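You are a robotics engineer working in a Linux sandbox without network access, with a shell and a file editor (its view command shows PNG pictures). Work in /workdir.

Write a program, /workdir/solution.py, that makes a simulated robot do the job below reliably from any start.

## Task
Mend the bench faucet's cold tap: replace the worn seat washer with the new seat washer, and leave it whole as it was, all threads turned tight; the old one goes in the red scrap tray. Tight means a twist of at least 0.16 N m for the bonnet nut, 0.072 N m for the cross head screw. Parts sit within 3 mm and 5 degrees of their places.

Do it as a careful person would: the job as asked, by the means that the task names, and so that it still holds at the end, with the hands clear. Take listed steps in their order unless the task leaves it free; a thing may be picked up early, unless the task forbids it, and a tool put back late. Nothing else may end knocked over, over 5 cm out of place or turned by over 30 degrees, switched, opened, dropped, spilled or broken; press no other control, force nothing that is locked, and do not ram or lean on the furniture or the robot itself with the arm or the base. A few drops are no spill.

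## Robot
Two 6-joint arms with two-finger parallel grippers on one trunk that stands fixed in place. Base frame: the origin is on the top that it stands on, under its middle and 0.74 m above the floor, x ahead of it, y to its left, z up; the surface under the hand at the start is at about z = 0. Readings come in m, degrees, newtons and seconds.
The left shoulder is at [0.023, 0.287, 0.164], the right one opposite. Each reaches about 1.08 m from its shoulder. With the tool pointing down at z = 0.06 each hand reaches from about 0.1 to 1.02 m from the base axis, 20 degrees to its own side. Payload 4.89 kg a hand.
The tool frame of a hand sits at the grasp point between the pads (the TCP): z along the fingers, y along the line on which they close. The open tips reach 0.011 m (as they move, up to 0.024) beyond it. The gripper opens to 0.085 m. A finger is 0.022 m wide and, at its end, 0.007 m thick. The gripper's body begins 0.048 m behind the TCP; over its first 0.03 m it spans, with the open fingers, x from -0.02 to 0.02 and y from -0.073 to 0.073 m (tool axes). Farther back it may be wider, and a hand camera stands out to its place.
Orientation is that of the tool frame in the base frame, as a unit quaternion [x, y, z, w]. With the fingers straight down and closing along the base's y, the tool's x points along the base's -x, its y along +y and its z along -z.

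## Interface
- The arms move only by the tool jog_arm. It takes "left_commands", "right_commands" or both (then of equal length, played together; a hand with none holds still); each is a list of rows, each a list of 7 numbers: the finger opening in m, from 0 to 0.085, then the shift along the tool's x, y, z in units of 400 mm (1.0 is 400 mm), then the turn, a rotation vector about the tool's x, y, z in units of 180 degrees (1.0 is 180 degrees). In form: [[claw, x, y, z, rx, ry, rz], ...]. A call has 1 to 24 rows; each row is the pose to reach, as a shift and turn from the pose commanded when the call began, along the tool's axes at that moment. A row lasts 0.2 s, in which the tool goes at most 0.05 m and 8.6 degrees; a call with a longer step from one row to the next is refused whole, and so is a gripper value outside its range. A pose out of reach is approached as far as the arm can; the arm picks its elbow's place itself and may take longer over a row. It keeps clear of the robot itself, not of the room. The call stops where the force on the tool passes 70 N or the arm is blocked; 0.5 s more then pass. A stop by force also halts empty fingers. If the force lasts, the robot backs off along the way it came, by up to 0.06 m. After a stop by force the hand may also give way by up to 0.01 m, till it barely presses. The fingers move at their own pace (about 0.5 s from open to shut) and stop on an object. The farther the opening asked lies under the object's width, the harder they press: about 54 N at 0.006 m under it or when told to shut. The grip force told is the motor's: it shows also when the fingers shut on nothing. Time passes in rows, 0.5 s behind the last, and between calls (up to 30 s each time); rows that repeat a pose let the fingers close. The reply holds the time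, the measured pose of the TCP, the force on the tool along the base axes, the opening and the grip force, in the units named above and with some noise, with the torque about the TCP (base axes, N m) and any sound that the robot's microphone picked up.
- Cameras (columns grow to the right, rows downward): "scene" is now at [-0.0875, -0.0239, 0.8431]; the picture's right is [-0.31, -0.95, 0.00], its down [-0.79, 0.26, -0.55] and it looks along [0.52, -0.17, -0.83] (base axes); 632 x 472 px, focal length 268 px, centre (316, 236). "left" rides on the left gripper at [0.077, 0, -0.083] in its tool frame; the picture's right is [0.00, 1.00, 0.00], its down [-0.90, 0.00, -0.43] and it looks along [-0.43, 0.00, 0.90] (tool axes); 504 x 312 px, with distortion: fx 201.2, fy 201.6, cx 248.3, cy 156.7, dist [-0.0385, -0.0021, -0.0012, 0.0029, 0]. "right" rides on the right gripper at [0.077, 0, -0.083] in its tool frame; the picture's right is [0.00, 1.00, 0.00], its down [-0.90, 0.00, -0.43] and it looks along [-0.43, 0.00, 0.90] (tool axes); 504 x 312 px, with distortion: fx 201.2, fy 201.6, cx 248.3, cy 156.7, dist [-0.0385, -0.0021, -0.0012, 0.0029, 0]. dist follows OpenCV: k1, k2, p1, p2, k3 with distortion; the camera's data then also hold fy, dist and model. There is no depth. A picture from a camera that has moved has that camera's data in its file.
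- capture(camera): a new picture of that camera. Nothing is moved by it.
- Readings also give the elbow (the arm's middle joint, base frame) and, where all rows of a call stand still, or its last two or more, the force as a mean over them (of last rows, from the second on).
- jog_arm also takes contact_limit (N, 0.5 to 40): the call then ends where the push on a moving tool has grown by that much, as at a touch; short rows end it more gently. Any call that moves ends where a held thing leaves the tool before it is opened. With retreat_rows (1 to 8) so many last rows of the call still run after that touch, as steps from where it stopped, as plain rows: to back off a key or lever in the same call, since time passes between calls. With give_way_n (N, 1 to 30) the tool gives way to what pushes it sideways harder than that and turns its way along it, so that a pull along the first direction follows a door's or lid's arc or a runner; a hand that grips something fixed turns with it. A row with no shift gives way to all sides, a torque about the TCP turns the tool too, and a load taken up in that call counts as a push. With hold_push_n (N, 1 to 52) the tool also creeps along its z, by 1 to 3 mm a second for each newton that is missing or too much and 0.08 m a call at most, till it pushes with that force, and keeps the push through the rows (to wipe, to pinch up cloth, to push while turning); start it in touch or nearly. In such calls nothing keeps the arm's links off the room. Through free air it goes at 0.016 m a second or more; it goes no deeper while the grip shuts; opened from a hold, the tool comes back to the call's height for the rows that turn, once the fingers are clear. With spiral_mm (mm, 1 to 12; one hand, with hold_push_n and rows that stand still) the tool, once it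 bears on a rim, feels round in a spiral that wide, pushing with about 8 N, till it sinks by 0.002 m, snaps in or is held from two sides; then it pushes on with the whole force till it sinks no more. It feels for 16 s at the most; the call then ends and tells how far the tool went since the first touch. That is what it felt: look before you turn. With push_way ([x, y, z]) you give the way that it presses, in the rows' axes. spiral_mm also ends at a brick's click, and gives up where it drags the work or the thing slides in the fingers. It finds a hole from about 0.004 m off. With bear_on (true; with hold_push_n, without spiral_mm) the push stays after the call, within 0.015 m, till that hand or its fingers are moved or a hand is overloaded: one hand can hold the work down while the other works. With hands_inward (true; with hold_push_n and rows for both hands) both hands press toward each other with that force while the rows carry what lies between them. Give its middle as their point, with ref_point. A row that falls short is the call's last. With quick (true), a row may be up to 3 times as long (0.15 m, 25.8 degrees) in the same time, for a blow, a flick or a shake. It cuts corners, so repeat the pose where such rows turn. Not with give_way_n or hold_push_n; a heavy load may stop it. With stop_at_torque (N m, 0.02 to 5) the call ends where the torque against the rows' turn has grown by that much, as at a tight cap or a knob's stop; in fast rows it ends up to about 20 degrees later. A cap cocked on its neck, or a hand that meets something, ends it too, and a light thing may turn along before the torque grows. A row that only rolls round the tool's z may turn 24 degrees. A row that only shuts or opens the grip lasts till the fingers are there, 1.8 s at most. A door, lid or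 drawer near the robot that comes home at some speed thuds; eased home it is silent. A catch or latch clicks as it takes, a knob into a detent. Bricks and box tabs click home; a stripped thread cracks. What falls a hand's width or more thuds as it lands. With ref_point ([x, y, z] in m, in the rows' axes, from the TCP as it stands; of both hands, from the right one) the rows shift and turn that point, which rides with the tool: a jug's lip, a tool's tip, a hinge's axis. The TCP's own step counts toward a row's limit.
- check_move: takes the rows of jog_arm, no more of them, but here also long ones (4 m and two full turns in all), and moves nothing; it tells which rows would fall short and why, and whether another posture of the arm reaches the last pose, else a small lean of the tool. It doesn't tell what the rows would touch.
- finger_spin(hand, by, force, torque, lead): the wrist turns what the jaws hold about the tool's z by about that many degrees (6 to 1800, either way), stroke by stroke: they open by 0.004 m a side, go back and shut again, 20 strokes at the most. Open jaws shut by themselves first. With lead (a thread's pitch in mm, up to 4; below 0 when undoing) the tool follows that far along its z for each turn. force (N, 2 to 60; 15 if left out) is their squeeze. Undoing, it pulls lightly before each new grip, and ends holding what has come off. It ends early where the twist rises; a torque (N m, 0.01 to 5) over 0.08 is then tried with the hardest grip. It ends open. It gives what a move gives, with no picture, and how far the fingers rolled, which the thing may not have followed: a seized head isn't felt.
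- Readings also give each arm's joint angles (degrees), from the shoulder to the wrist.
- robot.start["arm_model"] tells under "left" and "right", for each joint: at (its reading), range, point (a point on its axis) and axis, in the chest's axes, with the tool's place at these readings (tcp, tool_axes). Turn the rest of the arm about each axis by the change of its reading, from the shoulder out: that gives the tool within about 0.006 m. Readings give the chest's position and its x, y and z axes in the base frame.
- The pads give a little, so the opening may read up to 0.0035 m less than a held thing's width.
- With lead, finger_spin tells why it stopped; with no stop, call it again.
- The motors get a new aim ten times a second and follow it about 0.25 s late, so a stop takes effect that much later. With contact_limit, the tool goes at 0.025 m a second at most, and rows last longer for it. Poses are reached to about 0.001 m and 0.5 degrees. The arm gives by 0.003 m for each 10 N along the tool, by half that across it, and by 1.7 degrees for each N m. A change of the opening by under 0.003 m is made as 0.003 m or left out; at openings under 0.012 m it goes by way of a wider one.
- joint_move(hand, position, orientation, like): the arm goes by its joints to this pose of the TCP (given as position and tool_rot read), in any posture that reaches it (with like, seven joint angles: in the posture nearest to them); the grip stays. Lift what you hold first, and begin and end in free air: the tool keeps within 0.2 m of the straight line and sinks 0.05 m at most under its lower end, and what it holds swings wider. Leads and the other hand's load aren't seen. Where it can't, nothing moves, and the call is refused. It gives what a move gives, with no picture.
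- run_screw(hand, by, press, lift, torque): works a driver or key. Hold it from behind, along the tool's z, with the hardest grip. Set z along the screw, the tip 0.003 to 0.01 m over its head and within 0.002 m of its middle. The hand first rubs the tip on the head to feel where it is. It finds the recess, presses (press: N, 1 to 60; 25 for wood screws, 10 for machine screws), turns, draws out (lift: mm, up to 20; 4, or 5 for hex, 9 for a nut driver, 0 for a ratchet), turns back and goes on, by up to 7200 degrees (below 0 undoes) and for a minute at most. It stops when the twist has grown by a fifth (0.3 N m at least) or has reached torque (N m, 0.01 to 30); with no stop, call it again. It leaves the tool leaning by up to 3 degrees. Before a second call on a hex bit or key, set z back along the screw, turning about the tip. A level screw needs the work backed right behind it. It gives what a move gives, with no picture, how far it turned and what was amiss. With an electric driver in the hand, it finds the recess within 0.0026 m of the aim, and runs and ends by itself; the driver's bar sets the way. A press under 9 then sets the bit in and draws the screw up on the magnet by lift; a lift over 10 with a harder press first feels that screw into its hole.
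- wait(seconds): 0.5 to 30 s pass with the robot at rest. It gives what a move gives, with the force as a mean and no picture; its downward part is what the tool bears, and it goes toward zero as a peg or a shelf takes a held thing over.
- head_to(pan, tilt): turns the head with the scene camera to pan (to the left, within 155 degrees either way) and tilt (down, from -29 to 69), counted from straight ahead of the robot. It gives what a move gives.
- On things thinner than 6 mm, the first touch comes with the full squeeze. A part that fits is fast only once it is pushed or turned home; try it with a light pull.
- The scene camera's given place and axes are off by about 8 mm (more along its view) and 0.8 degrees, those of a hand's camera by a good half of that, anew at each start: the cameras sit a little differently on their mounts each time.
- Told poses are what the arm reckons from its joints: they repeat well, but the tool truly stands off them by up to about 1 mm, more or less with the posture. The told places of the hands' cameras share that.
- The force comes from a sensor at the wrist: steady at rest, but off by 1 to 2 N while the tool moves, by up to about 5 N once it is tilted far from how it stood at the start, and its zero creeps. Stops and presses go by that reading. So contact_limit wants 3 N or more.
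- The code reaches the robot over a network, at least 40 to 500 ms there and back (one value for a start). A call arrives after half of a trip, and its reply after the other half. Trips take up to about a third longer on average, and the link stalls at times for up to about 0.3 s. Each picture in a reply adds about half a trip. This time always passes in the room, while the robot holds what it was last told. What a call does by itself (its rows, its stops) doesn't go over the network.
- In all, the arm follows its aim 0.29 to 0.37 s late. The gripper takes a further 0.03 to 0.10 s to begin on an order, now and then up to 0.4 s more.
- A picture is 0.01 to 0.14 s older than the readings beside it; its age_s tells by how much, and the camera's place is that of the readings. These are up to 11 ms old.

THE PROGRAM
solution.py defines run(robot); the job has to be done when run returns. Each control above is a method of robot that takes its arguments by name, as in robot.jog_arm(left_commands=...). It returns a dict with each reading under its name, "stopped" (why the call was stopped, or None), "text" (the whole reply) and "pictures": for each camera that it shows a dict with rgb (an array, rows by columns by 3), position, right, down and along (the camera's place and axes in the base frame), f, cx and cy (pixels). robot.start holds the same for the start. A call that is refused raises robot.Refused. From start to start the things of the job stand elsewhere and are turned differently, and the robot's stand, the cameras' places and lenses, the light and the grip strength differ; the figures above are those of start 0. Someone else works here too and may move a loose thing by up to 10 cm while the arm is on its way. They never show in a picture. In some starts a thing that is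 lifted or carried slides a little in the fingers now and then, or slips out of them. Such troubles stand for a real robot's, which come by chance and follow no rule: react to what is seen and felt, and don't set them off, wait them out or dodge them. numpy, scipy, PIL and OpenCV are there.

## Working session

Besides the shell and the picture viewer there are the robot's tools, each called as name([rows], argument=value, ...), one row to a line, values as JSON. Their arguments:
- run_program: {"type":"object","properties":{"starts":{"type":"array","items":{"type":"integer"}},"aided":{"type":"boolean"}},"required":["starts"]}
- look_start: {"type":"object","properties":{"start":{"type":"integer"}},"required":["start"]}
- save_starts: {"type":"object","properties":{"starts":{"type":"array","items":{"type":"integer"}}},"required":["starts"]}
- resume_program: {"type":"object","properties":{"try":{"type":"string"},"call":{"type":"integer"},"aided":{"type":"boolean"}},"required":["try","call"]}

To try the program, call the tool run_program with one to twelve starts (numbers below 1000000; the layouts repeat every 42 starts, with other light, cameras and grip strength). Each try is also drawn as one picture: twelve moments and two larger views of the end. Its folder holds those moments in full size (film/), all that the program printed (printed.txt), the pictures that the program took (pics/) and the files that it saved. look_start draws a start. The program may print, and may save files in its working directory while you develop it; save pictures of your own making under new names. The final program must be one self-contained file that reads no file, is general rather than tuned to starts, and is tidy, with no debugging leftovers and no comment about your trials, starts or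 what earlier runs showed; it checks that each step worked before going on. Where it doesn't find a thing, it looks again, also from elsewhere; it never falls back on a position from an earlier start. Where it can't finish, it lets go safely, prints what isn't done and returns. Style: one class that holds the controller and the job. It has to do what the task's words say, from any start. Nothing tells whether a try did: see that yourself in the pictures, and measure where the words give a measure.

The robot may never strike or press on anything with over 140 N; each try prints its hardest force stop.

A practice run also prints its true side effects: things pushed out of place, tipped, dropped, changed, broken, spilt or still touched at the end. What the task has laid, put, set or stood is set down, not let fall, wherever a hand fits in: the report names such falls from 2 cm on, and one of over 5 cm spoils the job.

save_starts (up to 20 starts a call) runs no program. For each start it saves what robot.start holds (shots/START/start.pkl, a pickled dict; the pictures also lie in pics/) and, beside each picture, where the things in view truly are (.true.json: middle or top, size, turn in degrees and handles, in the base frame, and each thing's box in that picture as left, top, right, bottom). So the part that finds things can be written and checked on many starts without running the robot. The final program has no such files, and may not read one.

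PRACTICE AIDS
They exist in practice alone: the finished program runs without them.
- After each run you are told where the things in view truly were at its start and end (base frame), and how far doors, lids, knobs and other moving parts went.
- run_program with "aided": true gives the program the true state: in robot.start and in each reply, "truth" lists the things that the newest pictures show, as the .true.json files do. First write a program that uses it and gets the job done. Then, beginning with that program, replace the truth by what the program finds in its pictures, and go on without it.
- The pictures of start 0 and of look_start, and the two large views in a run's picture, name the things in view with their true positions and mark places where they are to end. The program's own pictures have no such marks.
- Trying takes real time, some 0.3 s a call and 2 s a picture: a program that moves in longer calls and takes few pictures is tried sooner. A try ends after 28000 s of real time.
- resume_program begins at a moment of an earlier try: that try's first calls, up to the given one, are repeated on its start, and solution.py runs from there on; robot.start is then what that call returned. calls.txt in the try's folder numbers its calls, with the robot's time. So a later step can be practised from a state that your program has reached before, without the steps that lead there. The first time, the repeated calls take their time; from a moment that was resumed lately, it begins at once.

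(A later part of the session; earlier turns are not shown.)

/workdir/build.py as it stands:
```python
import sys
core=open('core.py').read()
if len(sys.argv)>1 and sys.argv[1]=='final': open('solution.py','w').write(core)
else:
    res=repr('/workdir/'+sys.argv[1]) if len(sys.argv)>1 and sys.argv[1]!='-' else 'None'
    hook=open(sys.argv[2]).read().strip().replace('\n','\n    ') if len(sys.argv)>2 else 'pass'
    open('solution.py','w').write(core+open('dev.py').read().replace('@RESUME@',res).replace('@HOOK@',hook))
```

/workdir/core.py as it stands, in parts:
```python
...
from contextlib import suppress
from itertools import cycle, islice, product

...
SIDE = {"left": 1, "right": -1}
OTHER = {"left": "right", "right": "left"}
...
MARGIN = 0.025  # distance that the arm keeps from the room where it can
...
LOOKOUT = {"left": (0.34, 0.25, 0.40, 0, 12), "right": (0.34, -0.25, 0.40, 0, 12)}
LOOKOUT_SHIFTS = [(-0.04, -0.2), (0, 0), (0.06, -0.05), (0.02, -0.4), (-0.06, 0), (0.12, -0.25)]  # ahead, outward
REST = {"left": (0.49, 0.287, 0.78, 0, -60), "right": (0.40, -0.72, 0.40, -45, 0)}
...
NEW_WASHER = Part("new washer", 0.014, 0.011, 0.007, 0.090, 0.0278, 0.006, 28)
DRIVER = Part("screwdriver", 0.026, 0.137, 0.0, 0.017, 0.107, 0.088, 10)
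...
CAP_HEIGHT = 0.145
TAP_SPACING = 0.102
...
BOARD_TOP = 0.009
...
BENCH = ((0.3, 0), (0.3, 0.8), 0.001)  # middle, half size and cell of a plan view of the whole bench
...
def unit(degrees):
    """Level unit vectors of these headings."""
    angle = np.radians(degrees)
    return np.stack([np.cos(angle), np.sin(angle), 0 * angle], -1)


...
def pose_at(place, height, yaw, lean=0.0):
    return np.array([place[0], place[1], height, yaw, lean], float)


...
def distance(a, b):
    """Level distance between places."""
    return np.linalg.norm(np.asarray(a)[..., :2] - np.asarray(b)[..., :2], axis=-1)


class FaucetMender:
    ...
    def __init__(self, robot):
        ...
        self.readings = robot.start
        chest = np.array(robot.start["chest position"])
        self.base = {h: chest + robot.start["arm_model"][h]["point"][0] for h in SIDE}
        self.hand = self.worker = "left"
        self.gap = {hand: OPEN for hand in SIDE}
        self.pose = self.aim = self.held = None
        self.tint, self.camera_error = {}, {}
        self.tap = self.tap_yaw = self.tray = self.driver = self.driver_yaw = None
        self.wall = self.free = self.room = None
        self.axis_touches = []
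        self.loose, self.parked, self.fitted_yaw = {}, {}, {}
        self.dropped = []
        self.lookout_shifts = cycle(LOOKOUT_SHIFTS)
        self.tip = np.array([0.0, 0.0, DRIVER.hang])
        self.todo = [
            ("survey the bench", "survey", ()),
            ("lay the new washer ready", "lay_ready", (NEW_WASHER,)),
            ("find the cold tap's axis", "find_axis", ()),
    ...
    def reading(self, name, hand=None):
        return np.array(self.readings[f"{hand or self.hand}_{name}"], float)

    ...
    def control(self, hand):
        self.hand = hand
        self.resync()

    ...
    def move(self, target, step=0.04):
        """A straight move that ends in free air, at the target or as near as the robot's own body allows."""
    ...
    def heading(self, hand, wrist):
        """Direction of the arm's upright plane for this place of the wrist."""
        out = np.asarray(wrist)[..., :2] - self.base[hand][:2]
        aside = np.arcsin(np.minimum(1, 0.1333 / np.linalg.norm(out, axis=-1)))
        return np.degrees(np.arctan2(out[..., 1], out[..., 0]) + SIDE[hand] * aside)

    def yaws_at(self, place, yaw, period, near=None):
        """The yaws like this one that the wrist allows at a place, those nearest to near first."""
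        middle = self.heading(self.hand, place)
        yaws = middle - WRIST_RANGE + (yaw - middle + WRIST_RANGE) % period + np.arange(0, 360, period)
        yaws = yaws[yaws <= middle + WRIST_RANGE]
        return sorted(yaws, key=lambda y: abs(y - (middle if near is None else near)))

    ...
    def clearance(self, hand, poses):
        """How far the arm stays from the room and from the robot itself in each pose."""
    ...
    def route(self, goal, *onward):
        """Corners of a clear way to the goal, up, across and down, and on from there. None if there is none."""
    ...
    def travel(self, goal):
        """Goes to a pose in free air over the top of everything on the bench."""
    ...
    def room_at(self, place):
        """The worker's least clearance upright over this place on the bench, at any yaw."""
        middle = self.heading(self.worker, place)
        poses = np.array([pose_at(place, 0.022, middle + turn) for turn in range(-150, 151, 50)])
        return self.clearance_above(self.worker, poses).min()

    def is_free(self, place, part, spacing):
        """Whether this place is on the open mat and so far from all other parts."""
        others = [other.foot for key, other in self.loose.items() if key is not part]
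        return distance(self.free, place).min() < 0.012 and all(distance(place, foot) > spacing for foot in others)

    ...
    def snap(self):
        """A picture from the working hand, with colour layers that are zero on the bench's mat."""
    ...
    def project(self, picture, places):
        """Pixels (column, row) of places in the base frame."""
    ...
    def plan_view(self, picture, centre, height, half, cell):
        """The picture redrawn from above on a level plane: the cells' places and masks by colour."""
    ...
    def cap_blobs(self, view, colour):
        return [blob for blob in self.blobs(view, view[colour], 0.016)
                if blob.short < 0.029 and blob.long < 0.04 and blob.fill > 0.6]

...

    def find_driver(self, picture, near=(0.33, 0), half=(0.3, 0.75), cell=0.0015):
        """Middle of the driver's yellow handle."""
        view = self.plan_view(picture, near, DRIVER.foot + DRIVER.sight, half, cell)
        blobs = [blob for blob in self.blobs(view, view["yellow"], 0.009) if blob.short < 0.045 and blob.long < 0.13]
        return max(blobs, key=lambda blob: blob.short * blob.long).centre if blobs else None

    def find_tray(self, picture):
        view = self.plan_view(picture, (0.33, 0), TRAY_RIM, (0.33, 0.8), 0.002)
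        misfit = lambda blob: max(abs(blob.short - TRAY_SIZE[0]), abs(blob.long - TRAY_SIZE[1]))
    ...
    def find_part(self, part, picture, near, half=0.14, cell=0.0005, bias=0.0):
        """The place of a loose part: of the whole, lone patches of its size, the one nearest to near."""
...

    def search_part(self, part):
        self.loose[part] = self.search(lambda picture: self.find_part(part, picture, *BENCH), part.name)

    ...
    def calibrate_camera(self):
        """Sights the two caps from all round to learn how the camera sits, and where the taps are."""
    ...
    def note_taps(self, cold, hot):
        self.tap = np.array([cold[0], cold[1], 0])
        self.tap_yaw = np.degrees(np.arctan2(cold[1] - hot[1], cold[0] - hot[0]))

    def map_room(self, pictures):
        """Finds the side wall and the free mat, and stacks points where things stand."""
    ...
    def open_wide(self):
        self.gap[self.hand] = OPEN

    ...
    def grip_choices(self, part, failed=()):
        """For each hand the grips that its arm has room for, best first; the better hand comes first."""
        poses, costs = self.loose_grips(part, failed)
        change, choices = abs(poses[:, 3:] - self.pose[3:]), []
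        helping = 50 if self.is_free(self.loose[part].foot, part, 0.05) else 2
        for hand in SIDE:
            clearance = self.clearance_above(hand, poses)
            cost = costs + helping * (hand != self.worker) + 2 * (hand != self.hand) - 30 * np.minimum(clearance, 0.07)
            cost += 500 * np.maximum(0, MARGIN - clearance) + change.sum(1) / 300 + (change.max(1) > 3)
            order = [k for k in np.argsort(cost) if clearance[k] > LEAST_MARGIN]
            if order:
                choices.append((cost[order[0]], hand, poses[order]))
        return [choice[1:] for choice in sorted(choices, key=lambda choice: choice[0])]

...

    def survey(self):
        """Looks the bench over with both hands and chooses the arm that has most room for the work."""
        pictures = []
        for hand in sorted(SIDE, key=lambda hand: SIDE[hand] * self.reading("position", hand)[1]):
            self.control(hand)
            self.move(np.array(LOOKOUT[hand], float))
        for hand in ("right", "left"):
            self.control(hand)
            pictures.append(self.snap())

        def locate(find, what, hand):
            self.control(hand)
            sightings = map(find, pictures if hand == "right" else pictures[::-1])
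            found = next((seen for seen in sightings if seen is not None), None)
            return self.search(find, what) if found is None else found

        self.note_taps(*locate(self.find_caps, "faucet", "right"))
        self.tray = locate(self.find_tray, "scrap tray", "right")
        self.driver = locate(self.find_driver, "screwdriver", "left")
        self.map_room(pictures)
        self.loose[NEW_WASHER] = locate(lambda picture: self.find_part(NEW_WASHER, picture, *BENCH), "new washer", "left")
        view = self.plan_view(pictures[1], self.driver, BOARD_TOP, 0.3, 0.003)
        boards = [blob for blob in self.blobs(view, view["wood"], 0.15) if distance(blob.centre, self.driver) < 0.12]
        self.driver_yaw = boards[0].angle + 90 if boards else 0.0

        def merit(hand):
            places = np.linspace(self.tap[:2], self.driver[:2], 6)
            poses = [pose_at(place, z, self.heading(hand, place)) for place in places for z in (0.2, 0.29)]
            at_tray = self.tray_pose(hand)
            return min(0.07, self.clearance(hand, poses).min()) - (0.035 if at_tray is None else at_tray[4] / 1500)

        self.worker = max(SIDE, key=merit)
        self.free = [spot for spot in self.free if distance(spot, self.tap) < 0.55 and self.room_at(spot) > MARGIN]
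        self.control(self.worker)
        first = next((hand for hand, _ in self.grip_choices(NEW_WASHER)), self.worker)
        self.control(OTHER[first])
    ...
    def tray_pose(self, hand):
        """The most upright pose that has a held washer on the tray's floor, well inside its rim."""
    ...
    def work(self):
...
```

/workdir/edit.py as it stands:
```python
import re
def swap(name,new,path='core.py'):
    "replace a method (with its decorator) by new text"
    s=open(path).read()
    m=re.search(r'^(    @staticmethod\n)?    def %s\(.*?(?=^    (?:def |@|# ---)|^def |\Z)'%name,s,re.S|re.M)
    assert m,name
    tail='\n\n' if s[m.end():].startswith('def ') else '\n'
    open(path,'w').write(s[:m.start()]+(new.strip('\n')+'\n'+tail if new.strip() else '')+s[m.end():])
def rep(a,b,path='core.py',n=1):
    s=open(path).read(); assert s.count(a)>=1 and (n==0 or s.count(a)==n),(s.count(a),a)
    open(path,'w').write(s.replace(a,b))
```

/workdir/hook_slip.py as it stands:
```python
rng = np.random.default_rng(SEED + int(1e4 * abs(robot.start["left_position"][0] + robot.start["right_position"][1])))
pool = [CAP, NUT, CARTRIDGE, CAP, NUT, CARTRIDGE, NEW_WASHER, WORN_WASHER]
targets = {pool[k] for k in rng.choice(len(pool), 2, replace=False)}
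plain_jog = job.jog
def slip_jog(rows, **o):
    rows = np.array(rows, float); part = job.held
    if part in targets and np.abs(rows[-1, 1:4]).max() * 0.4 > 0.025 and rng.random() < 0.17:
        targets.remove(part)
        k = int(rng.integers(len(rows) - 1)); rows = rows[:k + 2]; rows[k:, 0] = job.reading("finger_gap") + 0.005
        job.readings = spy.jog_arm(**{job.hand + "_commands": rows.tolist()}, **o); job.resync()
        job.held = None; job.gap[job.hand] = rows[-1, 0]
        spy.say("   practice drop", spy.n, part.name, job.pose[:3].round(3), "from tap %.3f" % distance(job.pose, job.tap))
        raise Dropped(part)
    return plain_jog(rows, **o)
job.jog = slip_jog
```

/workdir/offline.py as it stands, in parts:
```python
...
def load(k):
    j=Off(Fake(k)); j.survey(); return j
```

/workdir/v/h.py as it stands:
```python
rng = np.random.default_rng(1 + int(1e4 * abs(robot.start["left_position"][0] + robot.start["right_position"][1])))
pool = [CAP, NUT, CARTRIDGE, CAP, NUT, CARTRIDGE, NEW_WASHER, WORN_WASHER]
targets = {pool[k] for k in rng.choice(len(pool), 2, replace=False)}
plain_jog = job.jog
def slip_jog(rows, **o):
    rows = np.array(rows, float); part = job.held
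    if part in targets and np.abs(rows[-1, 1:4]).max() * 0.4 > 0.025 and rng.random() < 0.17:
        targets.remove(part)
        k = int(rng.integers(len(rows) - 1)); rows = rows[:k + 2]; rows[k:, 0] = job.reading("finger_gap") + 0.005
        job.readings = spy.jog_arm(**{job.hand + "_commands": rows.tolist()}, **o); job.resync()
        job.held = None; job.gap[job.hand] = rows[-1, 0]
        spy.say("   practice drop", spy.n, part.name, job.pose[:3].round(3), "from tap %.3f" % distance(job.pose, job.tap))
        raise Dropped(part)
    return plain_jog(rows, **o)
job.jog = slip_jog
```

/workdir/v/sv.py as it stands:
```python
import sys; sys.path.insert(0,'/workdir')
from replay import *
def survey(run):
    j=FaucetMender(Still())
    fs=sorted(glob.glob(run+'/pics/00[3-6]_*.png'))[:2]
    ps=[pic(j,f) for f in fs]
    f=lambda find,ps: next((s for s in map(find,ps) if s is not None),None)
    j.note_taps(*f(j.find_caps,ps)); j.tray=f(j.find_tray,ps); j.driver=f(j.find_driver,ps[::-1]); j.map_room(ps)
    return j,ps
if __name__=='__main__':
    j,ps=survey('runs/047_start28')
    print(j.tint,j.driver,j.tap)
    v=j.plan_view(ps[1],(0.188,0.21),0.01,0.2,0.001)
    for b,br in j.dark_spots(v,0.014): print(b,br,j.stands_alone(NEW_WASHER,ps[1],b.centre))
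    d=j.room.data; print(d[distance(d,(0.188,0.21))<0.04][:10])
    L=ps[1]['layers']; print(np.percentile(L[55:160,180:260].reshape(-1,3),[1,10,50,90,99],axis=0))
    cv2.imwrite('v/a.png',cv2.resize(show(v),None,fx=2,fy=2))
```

```bash
cd /workdir && python - <<'EOF'
from edit import *
rep('''        self.wall = self.free = self.room = None
''','''        self.wall, self.free, self.room = np.inf, None, cKDTree(np.zeros((1, 3)))
''')
swap('use','''
    def hand_over(self):
        """Puts the working hand to rest and brings the other to its lookout."""
        self.travel(np.array(LOOKOUT[self.hand], float))
        self.move(np.array(REST[self.hand], float))
        self.control(OTHER[self.hand])
        self.move(np.array(LOOKOUT[self.hand], float))

    def use(self, hand):
        if hand != self.hand:
            self.hand_over()
        if hand not in self.camera_error:
            self.calibrate_camera()
''')
swap('find_driver','''
    def find_driver(self, picture, near=(0.33, 0), half=(0.3, 0.75), cell=0.0015):
        """Middle of the driver's yellow handle; what looks yellow on the faucet is a reflection."""
        view = self.plan_view(picture, near, DRIVER.foot + DRIVER.sight, half, cell)
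        blobs = [blob for blob in self.blobs(view, view["yellow"], 0.009)
                 if blob.short < 0.045 and blob.long < 0.13 and distance(blob.centre, self.tap) > 0.2]
        return max(blobs, key=lambda blob: blob.short * blob.long).centre if blobs else None
''')
swap('search','''
    def search(self, find, what, pictures=()):
        """Looks in these pictures, then from one lookout after another, until find sees the thing."""
        for picture in chain(pictures, map(self.look_out, islice(self.lookout_shifts, len(LOOKOUT_SHIFTS)))):
            found = find(picture)
            if found is not None:
                return found
        raise RuntimeError(f"the {what} is not to be seen")

    def look_out(self, shift):
        lookout = np.array(LOOKOUT[self.hand], float) + [shift[0], shift[1] * SIDE[self.hand], 0, 0, 0]
        if self.route(lookout):
            self.travel(lookout)
        return self.snap()
''')
rep('from itertools import cycle,','from itertools import chain, cycle,')
swap('search_part','''
    def search_part(self, part, pictures=()):
        self.loose[part] = self.search(lambda picture: self.find_part(part, picture, *BENCH), part.name, pictures)
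''')
swap('survey','''
    def survey(self):
        """Looks the bench over with both hands and chooses the arm that has most room for the work."""
        for hand in sorted(SIDE, key=lambda hand: SIDE[hand] * self.reading("position", hand)[1]):
            self.control(hand)
            self.move(np.array(LOOKOUT[hand], float))
        self.control("right")
        pictures = [self.snap()]
        self.hand_over()
        pictures.append(self.snap())
        self.note_taps(*self.search(self.find_caps, "faucet", pictures))
        self.tray = self.search(self.find_tray, "scrap tray", pictures)
        self.driver = self.search(self.find_driver, "screwdriver", pictures)
        self.map_room(pictures)
        self.search_part(NEW_WASHER, pictures[::-1])
        view = self.plan_view(pictures[1], self.driver, BOARD_TOP, 0.3, 0.003)
        boards = [blob for blob in self.blobs(view, view["wood"], 0.15) if distance(blob.centre, self.driver) < 0.12]
        self.driver_yaw = boards[0].angle + 90 if boards else 0.0
        self.worker = max(SIDE, key=self.merit)
        self.free = [spot for spot in self.free if distance(spot, self.tap) < 0.55 and self.room_at(spot) > MARGIN]

    def merit(self, hand):
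        """How much room this arm has between the tap and the driver, and at the tray."""
        places = np.linspace(self.tap[:2], self.driver[:2], 6)
        poses = [pose_at(place, z, self.heading(hand, place)) for place in places for z in (0.2, 0.29)]
        at_tray = self.tray_pose(hand)
        return min(0.07, self.clearance(hand, poses).min()) - (0.035 if at_tray is None else at_tray[4] / 1500)
''')
rep('helping = 50 if self.is_free(self.loose[part].foot, part, 0.05) else 2','helping = 50 if self.is_free(self.loose[part].foot, part, 0.05) else 4')
EOF
python - <<'EOF'
import pickle,numpy as np
L=pickle.load(open('/workdir/layouts.pkl','rb'))
k=list(L)[0] if isinstance(L,dict) else 0
print(type(L),len(L)); print(L[k])
EOF
```

```text
<class 'dict'> 42
{'bench faucet': {'name': 'bench faucet', 'centre': [0.255, 0.044, 0.077], 'size': [0.25, 0.188, 0.155], 'yaw': -82.0, 'tilt': 0, 'foot_top_z': [0.0, 0.155]}, 'fluted cold handle': {'name': 'fluted cold handle', 'centre': [0.291, -0.002, 0.116], 'size': [0.04, 0.04, 0.048], 'yaw': -82.0, 'tilt': 0, 'foot_top_z': [0.092, 0.14]}, 'blue button cap': {'name': 'blue button cap', 'centre': [0.291, -0.002, 0.144], 'size': [0.022, 0.022, 0.014], 'yaw': -82.0, 'tilt': 0, 'foot_top_z': [0.137, 0.15]}, 'scrap': {'name': 'scrap', 'top': [0.316, -0.243, 0.004], 'size': [0.134, 0.094], 'yaw': -65.0}, 'faucet leaflet': {'name': 'faucet leaflet', 'centre': [0.616, -0.011, 0.133], 'size': [0.42, 0.193, 0.265], 'yaw': -86.0, 'tilt': 0, 'foot_top_z': [0.0, 0.265]}, 'short cross screwdriver': {'name': 'short cross screwdriver', 'centre': [0.389, 0.34, 0.086], 'size': [0.03, 0.027, 0.137], 'yaw': -87.0, 'tilt': 1, 'foot_top_z': [0.017, 0.154]}, 'red scrap tray': {'name': 'red scrap tray', 'centre': [0.316, -0.243, 0.011], 'size': [0.14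, 0.1, 0.022], 'yaw': -65.0, 'tilt': 0, 'foot_top_z': [0.0, 0.022]}, 'faucet parts board': {'name': 'faucet parts board', 'centre': [0.327, 0.357, 0.03], 'size': [0.24, 0.3, 0.059], 'yaw': -87.0, 'tilt': 0, 'foot_top_z': [0.0, 0.059]}, 'new seat washer': {'name': 'new seat washer', 'centre': [0.196, 0.218, 0.007], 'size': [0.014, 0.014, 0.011], 'yaw': 3.0, 'tilt': 90, 'foot_top_z': [-0.001, 0.015]}, 'dir': 'runs/024_start0'}
```

```bash
cd /workdir && python - <<'EOF'
import pickle,numpy as np
L=pickle.load(open('/workdir/layouts.pkl','rb'))
d=[]
for k,v in L.items():
    try:
        t=np.array(v['blue button cap']['centre'][:2]); a=np.radians(v['bench faucet']['yaw']); m=t-0.051*np.array([np.cos(a),np.sin(a)])
        d.append(np.linalg.norm(np.array(v['short cross screwdriver']['centre'][:2])-m))
    except KeyError: pass
print(len(d),min(d),max(d))
from edit import *
swap('find_driver','''
    def find_driver(self, picture, near=(0.33, 0), half=(0.3, 0.75), cell=0.0015):
        """Middle of the driver's yellow handle; what looks yellow on the faucet is a reflection."""
        view = self.plan_view(picture, near, DRIVER.foot + DRIVER.sight, half, cell)
        faucet = self.tap - TAP_SPACING / 2 * unit(self.tap_yaw)
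        blobs = [blob for blob in self.blobs(view, view["yellow"], 0.009)
                 if blob.short < 0.045 and blob.long < 0.13 and distance(blob.centre, faucet) > 0.19]
        return max(blobs, key=lambda blob: blob.short * blob.long).centre if blobs else None
''')
swap('calibrate_camera','''
    def sight_caps(self):
        """Pictures from all round the cold tap, each with a cap's number (cold 0, hot 1) and its pixel."""
        self.open_wide()
        yaws = sorted(self.yaws_at(self.tap, self.tap_yaw, 90))
        sightings = []
        for height, yaw in [(0.32, yaws[2]), (0.32, yaws[0])] + [(0.23, yaw) for yaw in yaws]:
            self.travel(pose_at(self.tap, height, yaw))
            picture = self.snap()
            for number, colour in enumerate(("blue", "red")):
                place = self.tap - number * TAP_SPACING * unit(self.tap_yaw)
                for blob in self.cap_blobs(self.plan_view(picture, place, CAP_HEIGHT, 0.035, 0.0004), colour)[:1]:
                    sightings.append((picture, number, self.project(picture, blob.centre)))
        return sightings

    def calibrate_camera(self):
        """Learns from the two caps how the camera sits, and where the taps are."""
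        for _ in range(3):
            sightings = self.sight_caps()
            seen = np.bincount([number for _, number, _ in sightings], minlength=2)
            if seen.max() >= 4:
                break
            self.note_taps(*self.search(self.find_caps, "faucet"))
        else:
            raise RuntimeError("the caps are not to be seen from near by")

        def misfit(guess):
            places = np.column_stack([guess[6:].reshape(2, 2), [CAP_HEIGHT] * 2])
            errors = [self.project({**picture, "error": guess[:6]}, places[number]) - pixel
                      for picture, number, pixel in sightings]
            return np.r_[np.ravel(errors) / 0.6, guess[:3] / 0.004, guess[3:6] / 0.007]

        guess = np.r_[np.zeros(6), self.tap[:2], (self.tap - TAP_SPACING * unit(self.tap_yaw))[:2]]
        fit = least_squares(misfit, guess, x_scale=0.003, loss="soft_l1").x
        self.camera_error[self.hand] = fit[:6]
        if seen.min() >= 2:
            self.note_taps(fit[6:8], fit[8:10])
''')
EOF
python v/sv.py 2>&1 | head -4; sed 's/SEED/2/' hook_slip.py > v/h.py; python build.py - v/h.py
```

```text
42 0.27015526062123435 0.38227140377653107
{'right': array([-0.1642, -0.1805,  4.4788], dtype=float32), 'left': array([-0.2064, -0.1493,  4.7295], dtype=float32)} [0.3543 0.1801 0.105 ] [ 0.3579 -0.1893  0.    ]
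Blob(centre=array([0.1906, 0.2129, 0.01  ]), short=0.015142135620117188, long=0.017970561981201172, angle=45.0, fill=0.770833368381355) 0.39080215 True
[]
[[ 0.2059 -0.5324 -0.519 ]
```

run_program(starts=[28,0,29,40,15,35,30,26,60,61,63,66], aided=true)

```text
start 28: the program ran to its end; ended at 730 s after 410 calls; force stops 0; side effects: none; picture: runs/048_start28/film.png
truly, at the start (base frame, m): bench faucet middle [0.309, -0.161, 0.077], turned -66.0 degrees; fluted cold handle middle [0.356, -0.195, 0.116], turned -66.0 degrees; blue button cap middle [0.356, -0.195, 0.144], turned -66.0 degrees; scrap top [0.322, -0.485, 0.004], turned -83.0 degrees; short cross screwdriver middle [0.351, 0.159, 0.086], turned -93.0 degrees; faucet leaflet middle [0.62, -0.185, 0.133], turned -88.0 degrees; red scrap tray middle [0.322, -0.485, 0.011], turned -83.0 degrees
truly, at the end (base frame, m): bench faucet middle [0.309, -0.161, 0.077], turned -66.0 degrees; new seat washer middle [0.356, -0.195, 0.096], turned -63.0 degrees; fluted cold handle middle [0.431, 0.001, 0.024], turned -66.0 degrees; blue button cap middle [0.34, -0.351, 0.007], turned -66.0 degrees; cold stem cartridge middle [0.255, 0.041, 0.021], turned -58.0 degrees; bonnet nut middle [0.41, -0.409, 0.013], turned 39.0 degrees; worn seat washer middle [0.321, -0.483, 0.01], turned -43.0 degrees; scrap top [0.322, -0.485, 0.004], turned -83.0 degrees; short cross screwdriver middle [0.358, 0.155, 0.086], turned -95.0 degrees; faucet leaflet middle [0.62, -0.185, 0.133], turned -88.0 degrees
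   practice drop 269 cartridge [0.25  0.039 0.049] from tap 0.257
Stopped: the cartridge is not to be seen. Not done: fit the cartridge; fit and tighten the bonnet nut; fit the handle; tighten the screw; fit the cap; clear the hand.

start 0: the program ran to its end; ended at 346 s after 246 calls; force stops 0; side effects: none; picture: runs/048_start0/film.png
truly, at the start (base frame, m): bench faucet middle [0.255, 0.044, 0.077], turned -82.0 degrees; fluted cold handle middle [0.291, -0.002, 0.116], turned -82.0 degrees; blue button cap middle [0.291, -0.002, 0.144], turned -82.0 degrees; scrap top [0.316, -0.243, 0.004], turned -65.0 degrees; faucet leaflet middle [0.616, -0.011, 0.133], turned -86.0 degrees; short cross screwdriver middle [0.389, 0.34, 0.086], turned -87.0 degrees; red scrap tray middle [0.316, -0.243, 0.011], turned -65.0 degrees; faucet parts board middle [0.327, 0.357, 0.03], turned -87.0 degrees
truly, at the end (base frame, m): bench faucet middle [0.255, 0.044, 0.077], turned -82.0 degrees; new seat washer middle [0.422, 0.047, 0.006], turned 13.0 degrees; fluted cold handle middle [0.291, -0.002, 0.116], turned -82.0 degrees; blue button cap middle [0.335, -0.01, 0.069], turned -80.0 degrees; scrap top [0.316, -0.243, 0.004], turned -65.0 degrees; short cross screwdriver middle [0.389, 0.34, 0.086], turned -87.0 degrees; red shop towel middle [0.323, -0.524, 0.018], its own corners [[0.279, -0.515, 0.001], [0.243, -0.582, 0.015], [0.361, -0.673, 0.003], [0.341, -0.397, 0.001]], 33% lying open; faucet leaflet middle [0.616, -0.011, 0.133], turned -86.0 degrees
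   practice drop 50 new washer [ 0.431 -0.017  0.04 ] from tap 0.142
   practice drop 218 blue cap [ 0.396 -0.022  0.214] from tap 0.107
Stopped: the blue cap is not to be seen. Not done: pick up the blue cap, which has slipped out; undo the screw and take off the handle; take off the bonnet nut; pull the cartridge; take out the worn washer; put the worn washer in the scrap tray; fit the new washer; fit the cartridge; fit and tighten the bonnet nut; fit the handle; tighten the screw; fit the cap; clear the hand.

start 29: the program ran to its end; ended at 550 s after 260 calls; force stops 0; side effects: none; picture: runs/048_start29/film.png
truly, at the start (base frame, m): bench faucet middle [0.242, -0.075, 0.077], turned -64.0 degrees; fluted cold handle middle [0.291, -0.108, 0.116], turned -64.0 degrees; blue button cap middle [0.291, -0.108, 0.144], turned -64.0 degrees; scrap top [0.336, -0.357, 0.004], turned -74.0 degrees; faucet leaflet middle [0.614, -0.058, 0.133], turned -94.0 degrees; red shop towel middle [0.323, -0.624, 0.018], its own corners [[0.279, -0.615, 0.001], [0.243, -0.682, 0.015], [0.362, -0.772, 0.003], [0.341, -0.497, 0.001]], 33% lying open; short cross screwdriver middle [0.422, 0.288, 0.086], turned -91.0 degrees; red scrap tray middle [0.336, -0.357, 0.011], turned -74.0 degrees
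truly, at the end (base frame, m): bench faucet middle [0.242, -0.075, 0.077], turned -64.0 degrees; new seat washer middle [0.412, -0.048, 0.006], turned 115.0 degrees; fluted cold handle middle [0.291, -0.107, 0.116], turned -64.0 degrees; blue button cap middle [0.381, 0.03, 0.007], turned -80.0 degrees; scrap top [0.336, -0.357, 0.004], turned -74.0 degrees; short cross screwdriver middle [0.282, -0.122, 0.209], turned 107.0 degrees; red scrap tray middle [0.336, -0.357, 0.011], turned -74.0 degrees; faucet leaflet middle [0.614, -0.058, 0.133], turned -94.0 degrees; red shop towel middle [0.323, -0.624, 0.018], its own corners [[0.279, -0.615, 0.001], [0.243, -0.682, 0.015], [0.362, -0.772, 0.003], [0.341, -0.497, 0.001]], 33% lying open
   practice drop 78 new washer [0.19  0.33  0.075] from tap 0.449
   !! 258 stopped in row 24 (left hand): the held thing left the tool; the commanded pose is now the measured one
Stopped: the screwdriver has slipped out of the fingers. Not done: undo the screw and take off the handle; take off the bonnet nut; pull the cartridge; take out the worn washer; put the worn washer in the scrap tray; fit the new washer; fit the cartridge; fit and tighten the bonnet nut; fit the handle; tighten the screw; fit the cap; clear the hand.

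start 40: the program ran to its end; ended at 823 s after 446 calls; force stops 0; side effects: none; picture: runs/048_start40/film.png
truly, at the start (base frame, m): bench faucet middle [0.243, 0.011, 0.077], turned -79.0 degrees; new seat washer middle [0.186, 0.277, 0.015], turned -30.0 degrees; fluted cold handle middle [0.281, -0.033, 0.116], turned -79.0 degrees; blue button cap middle [0.281, -0.033, 0.144], turned -79.0 degrees; scrap top [0.299, -0.283, 0.004], turned -104.0 degrees; red scrap tray middle [0.299, -0.283, 0.011], turned -104.0 degrees; short cross screwdriver middle [0.376, 0.343, 0.086], turned -84.0 degrees; faucet leaflet middle [0.623, 0.012, 0.133], turned -88.0 degrees; red shop towel middle [0.323, -0.524, 0.018], its own corners [[0.279, -0.515, 0.001], [0.243, -0.582, 0.015], [0.362, -0.672, 0.003], [0.341, -0.397, 0.001]], 33% lying open
truly, at the end (base frame, m): bench faucet middle [0.243, 0.011, 0.077], turned -79.0 degrees; new seat washer middle [0.42, -0.03, 0.006], turned -30.0 degrees; fluted cold handle middle [0.404, 0.049, 0.024], turned 29.0 degrees; blue button cap middle [0.151, -0.1, 0.007], turned -78.0 degrees; cold stem cartridge middle [0.281, -0.033, 0.114], turned -79.0 degrees; bonnet nut middle [0.329, -0.194, 0.014], turned 140.0 degrees; scrap top [0.287, -0.299, 0.004], turned -102.0 degrees; red scrap tray middle [0.287, -0.299, 0.011], turned -102.0 degrees; faucet leaflet middle [0.623, 0.012, 0.133], turned -88.0 degrees; red shop towel middle [0.323, -0.524, 0.018], its own corners [[0.279, -0.515, 0.001], [0.243, -0.582, 0.015], [0.362, -0.672, 0.003], [0.341, -0.397, 0.001]], 33% lying open
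   !! 219 stopped in row 5 (left hand): the held thing left the tool; the commanded pose is now the measured one
   practice drop 384 bonnet nut [ 0.32  -0.19   0.154] from tap 0.162
Stopped: the left arm has no clear way. Not done: pick up the bonnet nut, which has slipped out; pull the cartridge; take out the worn washer; put the worn washer in the scrap tray; fit the new washer; fit the cartridge; fit and tighten the bonnet nut; fit the handle; tighten the screw; fit the cap; clear the hand.

start 15: the program ran to its end; ended at 689 s after 388 calls; force stops 0; side effects: none; picture: runs/048_start15/film.png
truly, at the start (base frame, m): bench faucet middle [0.2, -0.015, 0.077], turned -83.0 degrees; fluted cold handle middle [0.235, -0.062, 0.116], turned -83.0 degrees; blue button cap middle [0.235, -0.062, 0.144], turned -83.0 degrees; scrap top [0.245, -0.288, 0.004], turned -114.0 degrees; faucet leaflet middle [0.581, -0.002, 0.133], turned -90.0 degrees; short cross screwdriver middle [0.361, 0.291, 0.086], turned -90.0 degrees; red shop towel middle [0.273, -0.574, 0.018], its own corners [[0.229, -0.565, 0.001], [0.193, -0.632, 0.015], [0.312, -0.722, 0.003], [0.291, -0.447, 0.001]], 33% lying open
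truly, at the end (base frame, m): bench faucet middle [0.2, -0.015, 0.077], turned -83.0 degrees; new seat washer middle [0.235, -0.062, 0.097], turned 98.0 degrees; fluted cold handle middle [0.379, -0.109, 0.024], turned -82.0 degrees; blue button cap middle [0.109, -0.14, 0.007], turned -83.0 degrees; cold stem cartridge middle [0.36, 0.06, 0.021], turned -83.0 degrees; bonnet nut middle [0.319, -0.209, 0.013], turned 37.0 degrees; cross head screw middle [0.379, -0.109, 0.042], turned 41.0 degrees; scrap top [0.242, -0.291, 0.004], turned -114.0 degrees; red scrap tray middle [0.242, -0.291, 0.011], turned -114.0 degrees; faucet leaflet middle [0.581, -0.002, 0.133], turned -90.0 degrees; short cross screwdriver middle [0.361, 0.291, 0.086], turned -90.0 degrees; faucet parts board middle [0.3, 0.309, 0.03], turned -90.0 degrees
   practice drop 40 new washer [0.182 0.243 0.212] from tap 0.311
Stopped: the new washer is not on the tap. Not done: fit the new washer; fit the cartridge; fit and tighten the bonnet nut; fit the handle; tighten the screw; fit the cap; clear the hand.

start 35: the program ran to its end; ended at 1259 s after 610 calls; force stops 0; side effects: none; picture: runs/048_start35/film.png
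truly, at the start (base frame, m): bench faucet middle [0.265, 0.13, 0.077], turned -65.0 degrees; fluted cold handle middle [0.313, 0.096, 0.116], turned -65.0 degrees; blue button cap middle [0.313, 0.096, 0.144], turned -65.0 degrees; scrap top [0.303, -0.165, 0.004], turned -76.0 degrees; short cross screwdriver middle [0.419, 0.478, 0.086], turned -95.0 degrees; faucet leaflet middle [0.625, 0.14, 0.133], turned -90.0 degrees; faucet parts board middle [0.359, 0.503, 0.03], turned -95.0 degrees
truly, at the end (base frame, m): bench faucet middle [0.265, 0.13, 0.077], turned -65.0 degrees; fluted cold handle middle [0.313, 0.096, 0.116], turned -66.0 degrees; blue button cap middle [0.312, 0.096, 0.144], turned -168.0 degrees; worn seat washer middle [0.303, -0.164, 0.01], turned -71.0 degrees; scrap top [0.303, -0.165, 0.004], turned -76.0 degrees; short cross screwdriver middle [0.417, 0.48, 0.086], turned -95.0 degrees; faucet leaflet middle [0.625, 0.14, 0.133], turned -90.0 degrees
   practice drop 99 blue cap [0.312 0.096 0.214] from tap 0.000
The cold tap has its new washer and is whole again.

start 30: the program ran to its end; ended at 952 s after 543 calls; force stops 0; side effects: none; picture: runs/048_start30/film.png
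truly, at the start (base frame, m): bench faucet middle [0.31, -0.191, 0.077], turned -91.0 degrees; fluted cold handle middle [0.339, -0.242, 0.116], turned -91.0 degrees; blue button cap middle [0.339, -0.242, 0.144], turned -91.0 degrees; scrap top [0.3, -0.419, 0.004], turned -106.0 degrees; short cross screwdriver middle [0.32, 0.122, 0.086], turned -88.0 degrees; faucet leaflet middle [0.573, -0.146, 0.133], turned -87.0 degrees
truly, at the end (base frame, m): bench faucet middle [0.31, -0.191, 0.077], turned -91.0 degrees; new seat washer middle [0.401, -0.411, 0.006], turned 151.0 degrees; fluted cold handle middle [0.381, -0.491, 0.024], turned -91.0 degrees; blue button cap middle [0.112, -0.148, 0.007], turned -84.0 degrees; cold stem cartridge middle [0.331, -0.551, 0.021], turned -91.0 degrees; bonnet nut middle [0.463, -0.468, 0.013], turned 30.0 degrees; cross head screw middle [0.381, -0.49, 0.042], turned 11.0 degrees; worn seat washer middle [0.324, -0.403, 0.01], turned 153.0 degrees; scrap top [0.3, -0.419, 0.004], turned -106.0 degrees; red scrap tray middle [0.3, -0.419, 0.011], turned -106.0 degrees; faucet leaflet middle [0.573, -0.146, 0.133], turned -87.0 degrees; red shop towel middle [0.273, -0.724, 0.018], its own corners [[0.229, -0.715, 0.001], [0.194, -0.782, 0.015], [0.312, -0.872, 0.003], [0.291, -0.597, 0.001]], 33% lying open
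   practice drop 95 blue cap [ 0.338 -0.242  0.214] from tap 0.000
   practice drop 290 bonnet nut [ 0.461 -0.47   0.036] from tap 0.259
Stopped: the new washer doesn't go home. Not done: fit the new washer; fit the cartridge; fit and tighten the bonnet nut; fit the handle; tighten the screw; fit the cap; clear the hand.

start 26: the program ran to its end; ended at 1376 s after 819 calls; force stops 0; side effects: none; picture: runs/048_start26/film.png
truly, at the start (base frame, m): bench faucet middle [0.232, -0.098, 0.077], turned -111.0 degrees; fluted cold handle middle [0.241, -0.156, 0.116], turned -111.0 degrees; blue button cap middle [0.241, -0.156, 0.144], turned -111.0 degrees; scrap top [0.275, -0.349, 0.004], turned -108.0 degrees; faucet leaflet middle [0.565, -0.171, 0.133], turned -92.0 degrees; short cross screwdriver middle [0.344, 0.201, 0.086], turned -96.0 degrees; red shop towel middle [0.273, -0.674, 0.018], its own corners [[0.229, -0.665, 0.001], [0.193, -0.732, 0.015], [0.311, -0.823, 0.003], [0.291, -0.547, 0.001]], 33% lying open
truly, at the end (base frame, m): bench faucet middle [0.231, -0.098, 0.077], turned -111.0 degrees; new seat washer middle [0.241, -0.156, 0.096], turned -39.0 degrees; fluted cold handle middle [0.241, -0.156, 0.116], turned -110.0 degrees; blue button cap middle [0.241, -0.156, 0.144], turned -103.0 degrees; worn seat washer middle [0.305, -0.321, 0.01], turned -79.0 degrees; scrap top [0.275, -0.349, 0.004], turned -108.0 degrees; faucet leaflet middle [0.565, -0.171, 0.133], turned -92.0 degrees; red scrap tray middle [0.275, -0.349, 0.011], turned -108.0 degrees
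   practice drop 97 new washer [0.244 0.197 0.175] from tap 0.353
   practice drop 371 worn washer [ 0.24  -0.156  0.141] from tap 0.000
The cold tap has its new washer and is whole again.

start 60: the program ran to its end; ended at 211 s after 140 calls; force stops 0; side effects: none; picture: runs/048_start60/film.png
truly, at the start (base frame, m): bench faucet middle [0.288, -0.182, 0.077], turned -124.0 degrees; new seat washer middle [0.191, 0.057, 0.015], turned 65.0 degrees; fluted cold handle middle [0.283, -0.24, 0.116], turned -124.0 degrees; blue button cap middle [0.283, -0.24, 0.144], turned -124.0 degrees; scrap top [0.345, -0.46, 0.004], turned -91.0 degrees; short cross screwdriver middle [0.347, 0.126, 0.086], turned -101.0 degrees; faucet leaflet middle [0.625, -0.16, 0.133], turned -90.0 degrees; red scrap tray middle [0.345, -0.46, 0.011], turned -91.0 degrees; faucet parts board middle [0.291, 0.157, 0.03], turned -101.0 degrees; red shop towel middle [0.323, -0.724, 0.018], its own corners [[0.279, -0.715, 0.001], [0.244, -0.782, 0.015], [0.362, -0.872, 0.003], [0.341, -0.597, 0.001]], 33% lying open
truly, at the end (base frame, m): bench faucet middle [0.288, -0.182, 0.077], turned -124.0 degrees; new seat washer middle [0.389, -0.321, 0.006], turned 64.0 degrees; fluted cold handle middle [0.283, -0.24, 0.116], turned -124.0 degrees; blue button cap middle [0.155, -0.151, 0.011], turned -60.0 degrees; cross head screw middle [0.283, -0.24, 0.133], turned -124.0 degrees; scrap top [0.345, -0.46, 0.004], turned -91.0 degrees; short cross screwdriver middle [0.347, 0.126, 0.086], turned -101.0 degrees; faucet parts board middle [0.291, 0.157, 0.03], turned -101.0 degrees; red scrap tray middle [0.345, -0.46, 0.011], turned -91.0 degrees
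   practice drop 99 blue cap [ 0.221 -0.205  0.214] from tap 0.071
Stopped: the right arm has no clear way. Not done: pick up the blue cap, which has slipped out; undo the screw and take off the handle; take off the bonnet nut; pull the cartridge; take out the worn washer; put the worn washer in the scrap tray; fit the new washer; fit the cartridge; fit and tighten the bonnet nut; fit the handle; tighten the screw; fit the cap; clear the hand.

start 61: the program ran to its end; ended at 649 s after 382 calls; force stops 0; side effects: none; picture: runs/048_start61/film.png
truly, at the start (base frame, m): bench faucet middle [0.256, 0.079, 0.077], turned -74.0 degrees; fluted cold handle middle [0.297, 0.038, 0.116], turned -74.0 degrees; blue button cap middle [0.297, 0.038, 0.144], turned -74.0 degrees; scrap top [0.268, -0.202, 0.004], turned -90.0 degrees; short cross screwdriver middle [0.399, 0.418, 0.086], turned -91.0 degrees; faucet leaflet middle [0.567, 0.08, 0.133], turned -90.0 degrees; red scrap tray middle [0.268, -0.202, 0.011], turned -90.0 degrees; faucet parts board middle [0.338, 0.439, 0.03], turned -91.0 degrees
truly, at the end (base frame, m): bench faucet middle [0.255, 0.079, 0.077], turned -74.0 degrees; new seat washer middle [0.183, -0.058, 0.006], turned -175.0 degrees; fluted cold handle middle [0.391, 0.23, 0.024], turned -74.0 degrees; blue button cap middle [0.37, -0.11, 0.007], turned -74.0 degrees; cold stem cartridge middle [0.336, -0.157, 0.009], turned -166.0 degrees; bonnet nut middle [0.17, -0.141, 0.013], turned 45.0 degrees; worn seat washer middle [0.297, 0.038, 0.096], turned -74.0 degrees; scrap top [0.268, -0.202, 0.004], turned -90.0 degrees; red scrap tray middle [0.268, -0.202, 0.011], turned -90.0 degrees;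 red shop towel middle [0.273, -0.474, 0.018], its own corners [[0.229, -0.465, 0.001], [0.193, -0.532, 0.015], [0.311, -0.623, 0.003], [0.291, -0.347, 0.001]], 33% lying open
   practice drop 281 cartridge [ 0.371 -0.19   0.132] from tap 0.240
Stopped: the cartridge is not to be seen. Not done: pick up the cartridge, which has slipped out; take out the worn washer; put the worn washer in the scrap tray; fit the new washer; fit the cartridge; fit and tighten the bonnet nut; fit the handle; tighten the screw; fit the cap; clear the hand.

start 63: the program ran to its end; ended at 1219 s after 623 calls; force stops 0; side effects: none; picture: runs/048_start63/film.png
truly, at the start (base frame, m): bench faucet middle [0.26, 0.196, 0.077], turned -52.0 degrees; new seat washer middle [0.188, 0.442, 0.015], turned 172.0 degrees; fluted cold handle middle [0.314, 0.174, 0.116], turned -52.0 degrees; blue button cap middle [0.314, 0.174, 0.144], turned -52.0 degrees; scrap top [0.253, -0.083, 0.004], turned -120.0 degrees; short cross screwdriver middle [0.363, 0.529, 0.086], turned -94.0 degrees; faucet leaflet middle [0.576, 0.221, 0.133], turned -91.0 degrees; red scrap tray middle [0.253, -0.083, 0.011], turned -120.0 degrees
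truly, at the end (base frame, m): bench faucet middle [0.26, 0.196, 0.077], turned -52.0 degrees; fluted cold handle middle [0.314, 0.174, 0.116], turned -51.0 degrees; blue button cap middle [0.314, 0.174, 0.144], turned -51.0 degrees; bonnet nut middle [0.314, 0.174, 0.099], turned 84.0 degrees; scrap top [0.253, -0.083, 0.004], turned -120.0 degrees; faucet leaflet middle [0.576, 0.221, 0.133], turned -91.0 degrees; short cross screwdriver middle [0.364, 0.528, 0.086], turned -94.0 degrees
   practice drop 282 cartridge [0.352 0.062 0.212] from tap 0.119
The cold tap has its new washer and is whole again.

start 66: the program ran to its end; ended at 602 s after 325 calls; force stops 0; side effects: none; picture: runs/048_start66/film.png
truly, at the start (base frame, m): bench faucet middle [0.305, -0.181, 0.077], turned -81.0 degrees; new seat washer middle [0.195, 0.074, 0.007], turned -12.0 degrees; fluted cold handle middle [0.342, -0.226, 0.116], turned -81.0 degrees; blue button cap middle [0.342, -0.226, 0.144], turned -81.0 degrees; scrap top [0.304, -0.472, 0.004], turned -96.0 degrees; short cross screwdriver middle [0.394, 0.147, 0.086], turned -101.0 degrees; faucet leaflet middle [0.625, -0.16, 0.133], turned -90.0 degrees; red scrap tray middle [0.304, -0.472, 0.011], turned -96.0 degrees
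truly, at the end (base frame, m): bench faucet middle [0.305, -0.181, 0.077], turned -81.0 degrees; new seat washer middle [0.394, -0.383, 0.006], turned 144.0 degrees; fluted cold handle middle [0.342, -0.226, 0.116], turned -82.0 degrees; blue button cap middle [0.467, -0.426, 0.007], turned -82.0 degrees; cross head screw middle [0.342, -0.226, 0.138], turned 157.0 degrees; scrap top [0.304, -0.472, 0.004], turned -96.0 degrees; short cross screwdriver middle [0.283, -0.216, 0.054], turned -128.0 degrees; faucet leaflet middle [0.625, -0.16, 0.133], turned -90.0 degrees; red scrap tray middle [0.304, -0.472, 0.011], turned -96.0 degrees
   practice drop 144 blue cap [ 0.46  -0.42   0.054] from tap 0.227
   !! 323 stopped in row 10 (right hand): the held thing left the tool; the commanded pose is now the measured one
Stopped: the screwdriver has slipped out of the fingers. Not done: undo the screw and take off the handle; take off the bonnet nut; pull the cartridge; take out the worn washer; put the worn washer in the scrap tray; fit the new washer; fit the cartridge; fit and tighten the bonnet nut; fit the handle; tighten the screw; fit the cap; clear the hand.
```

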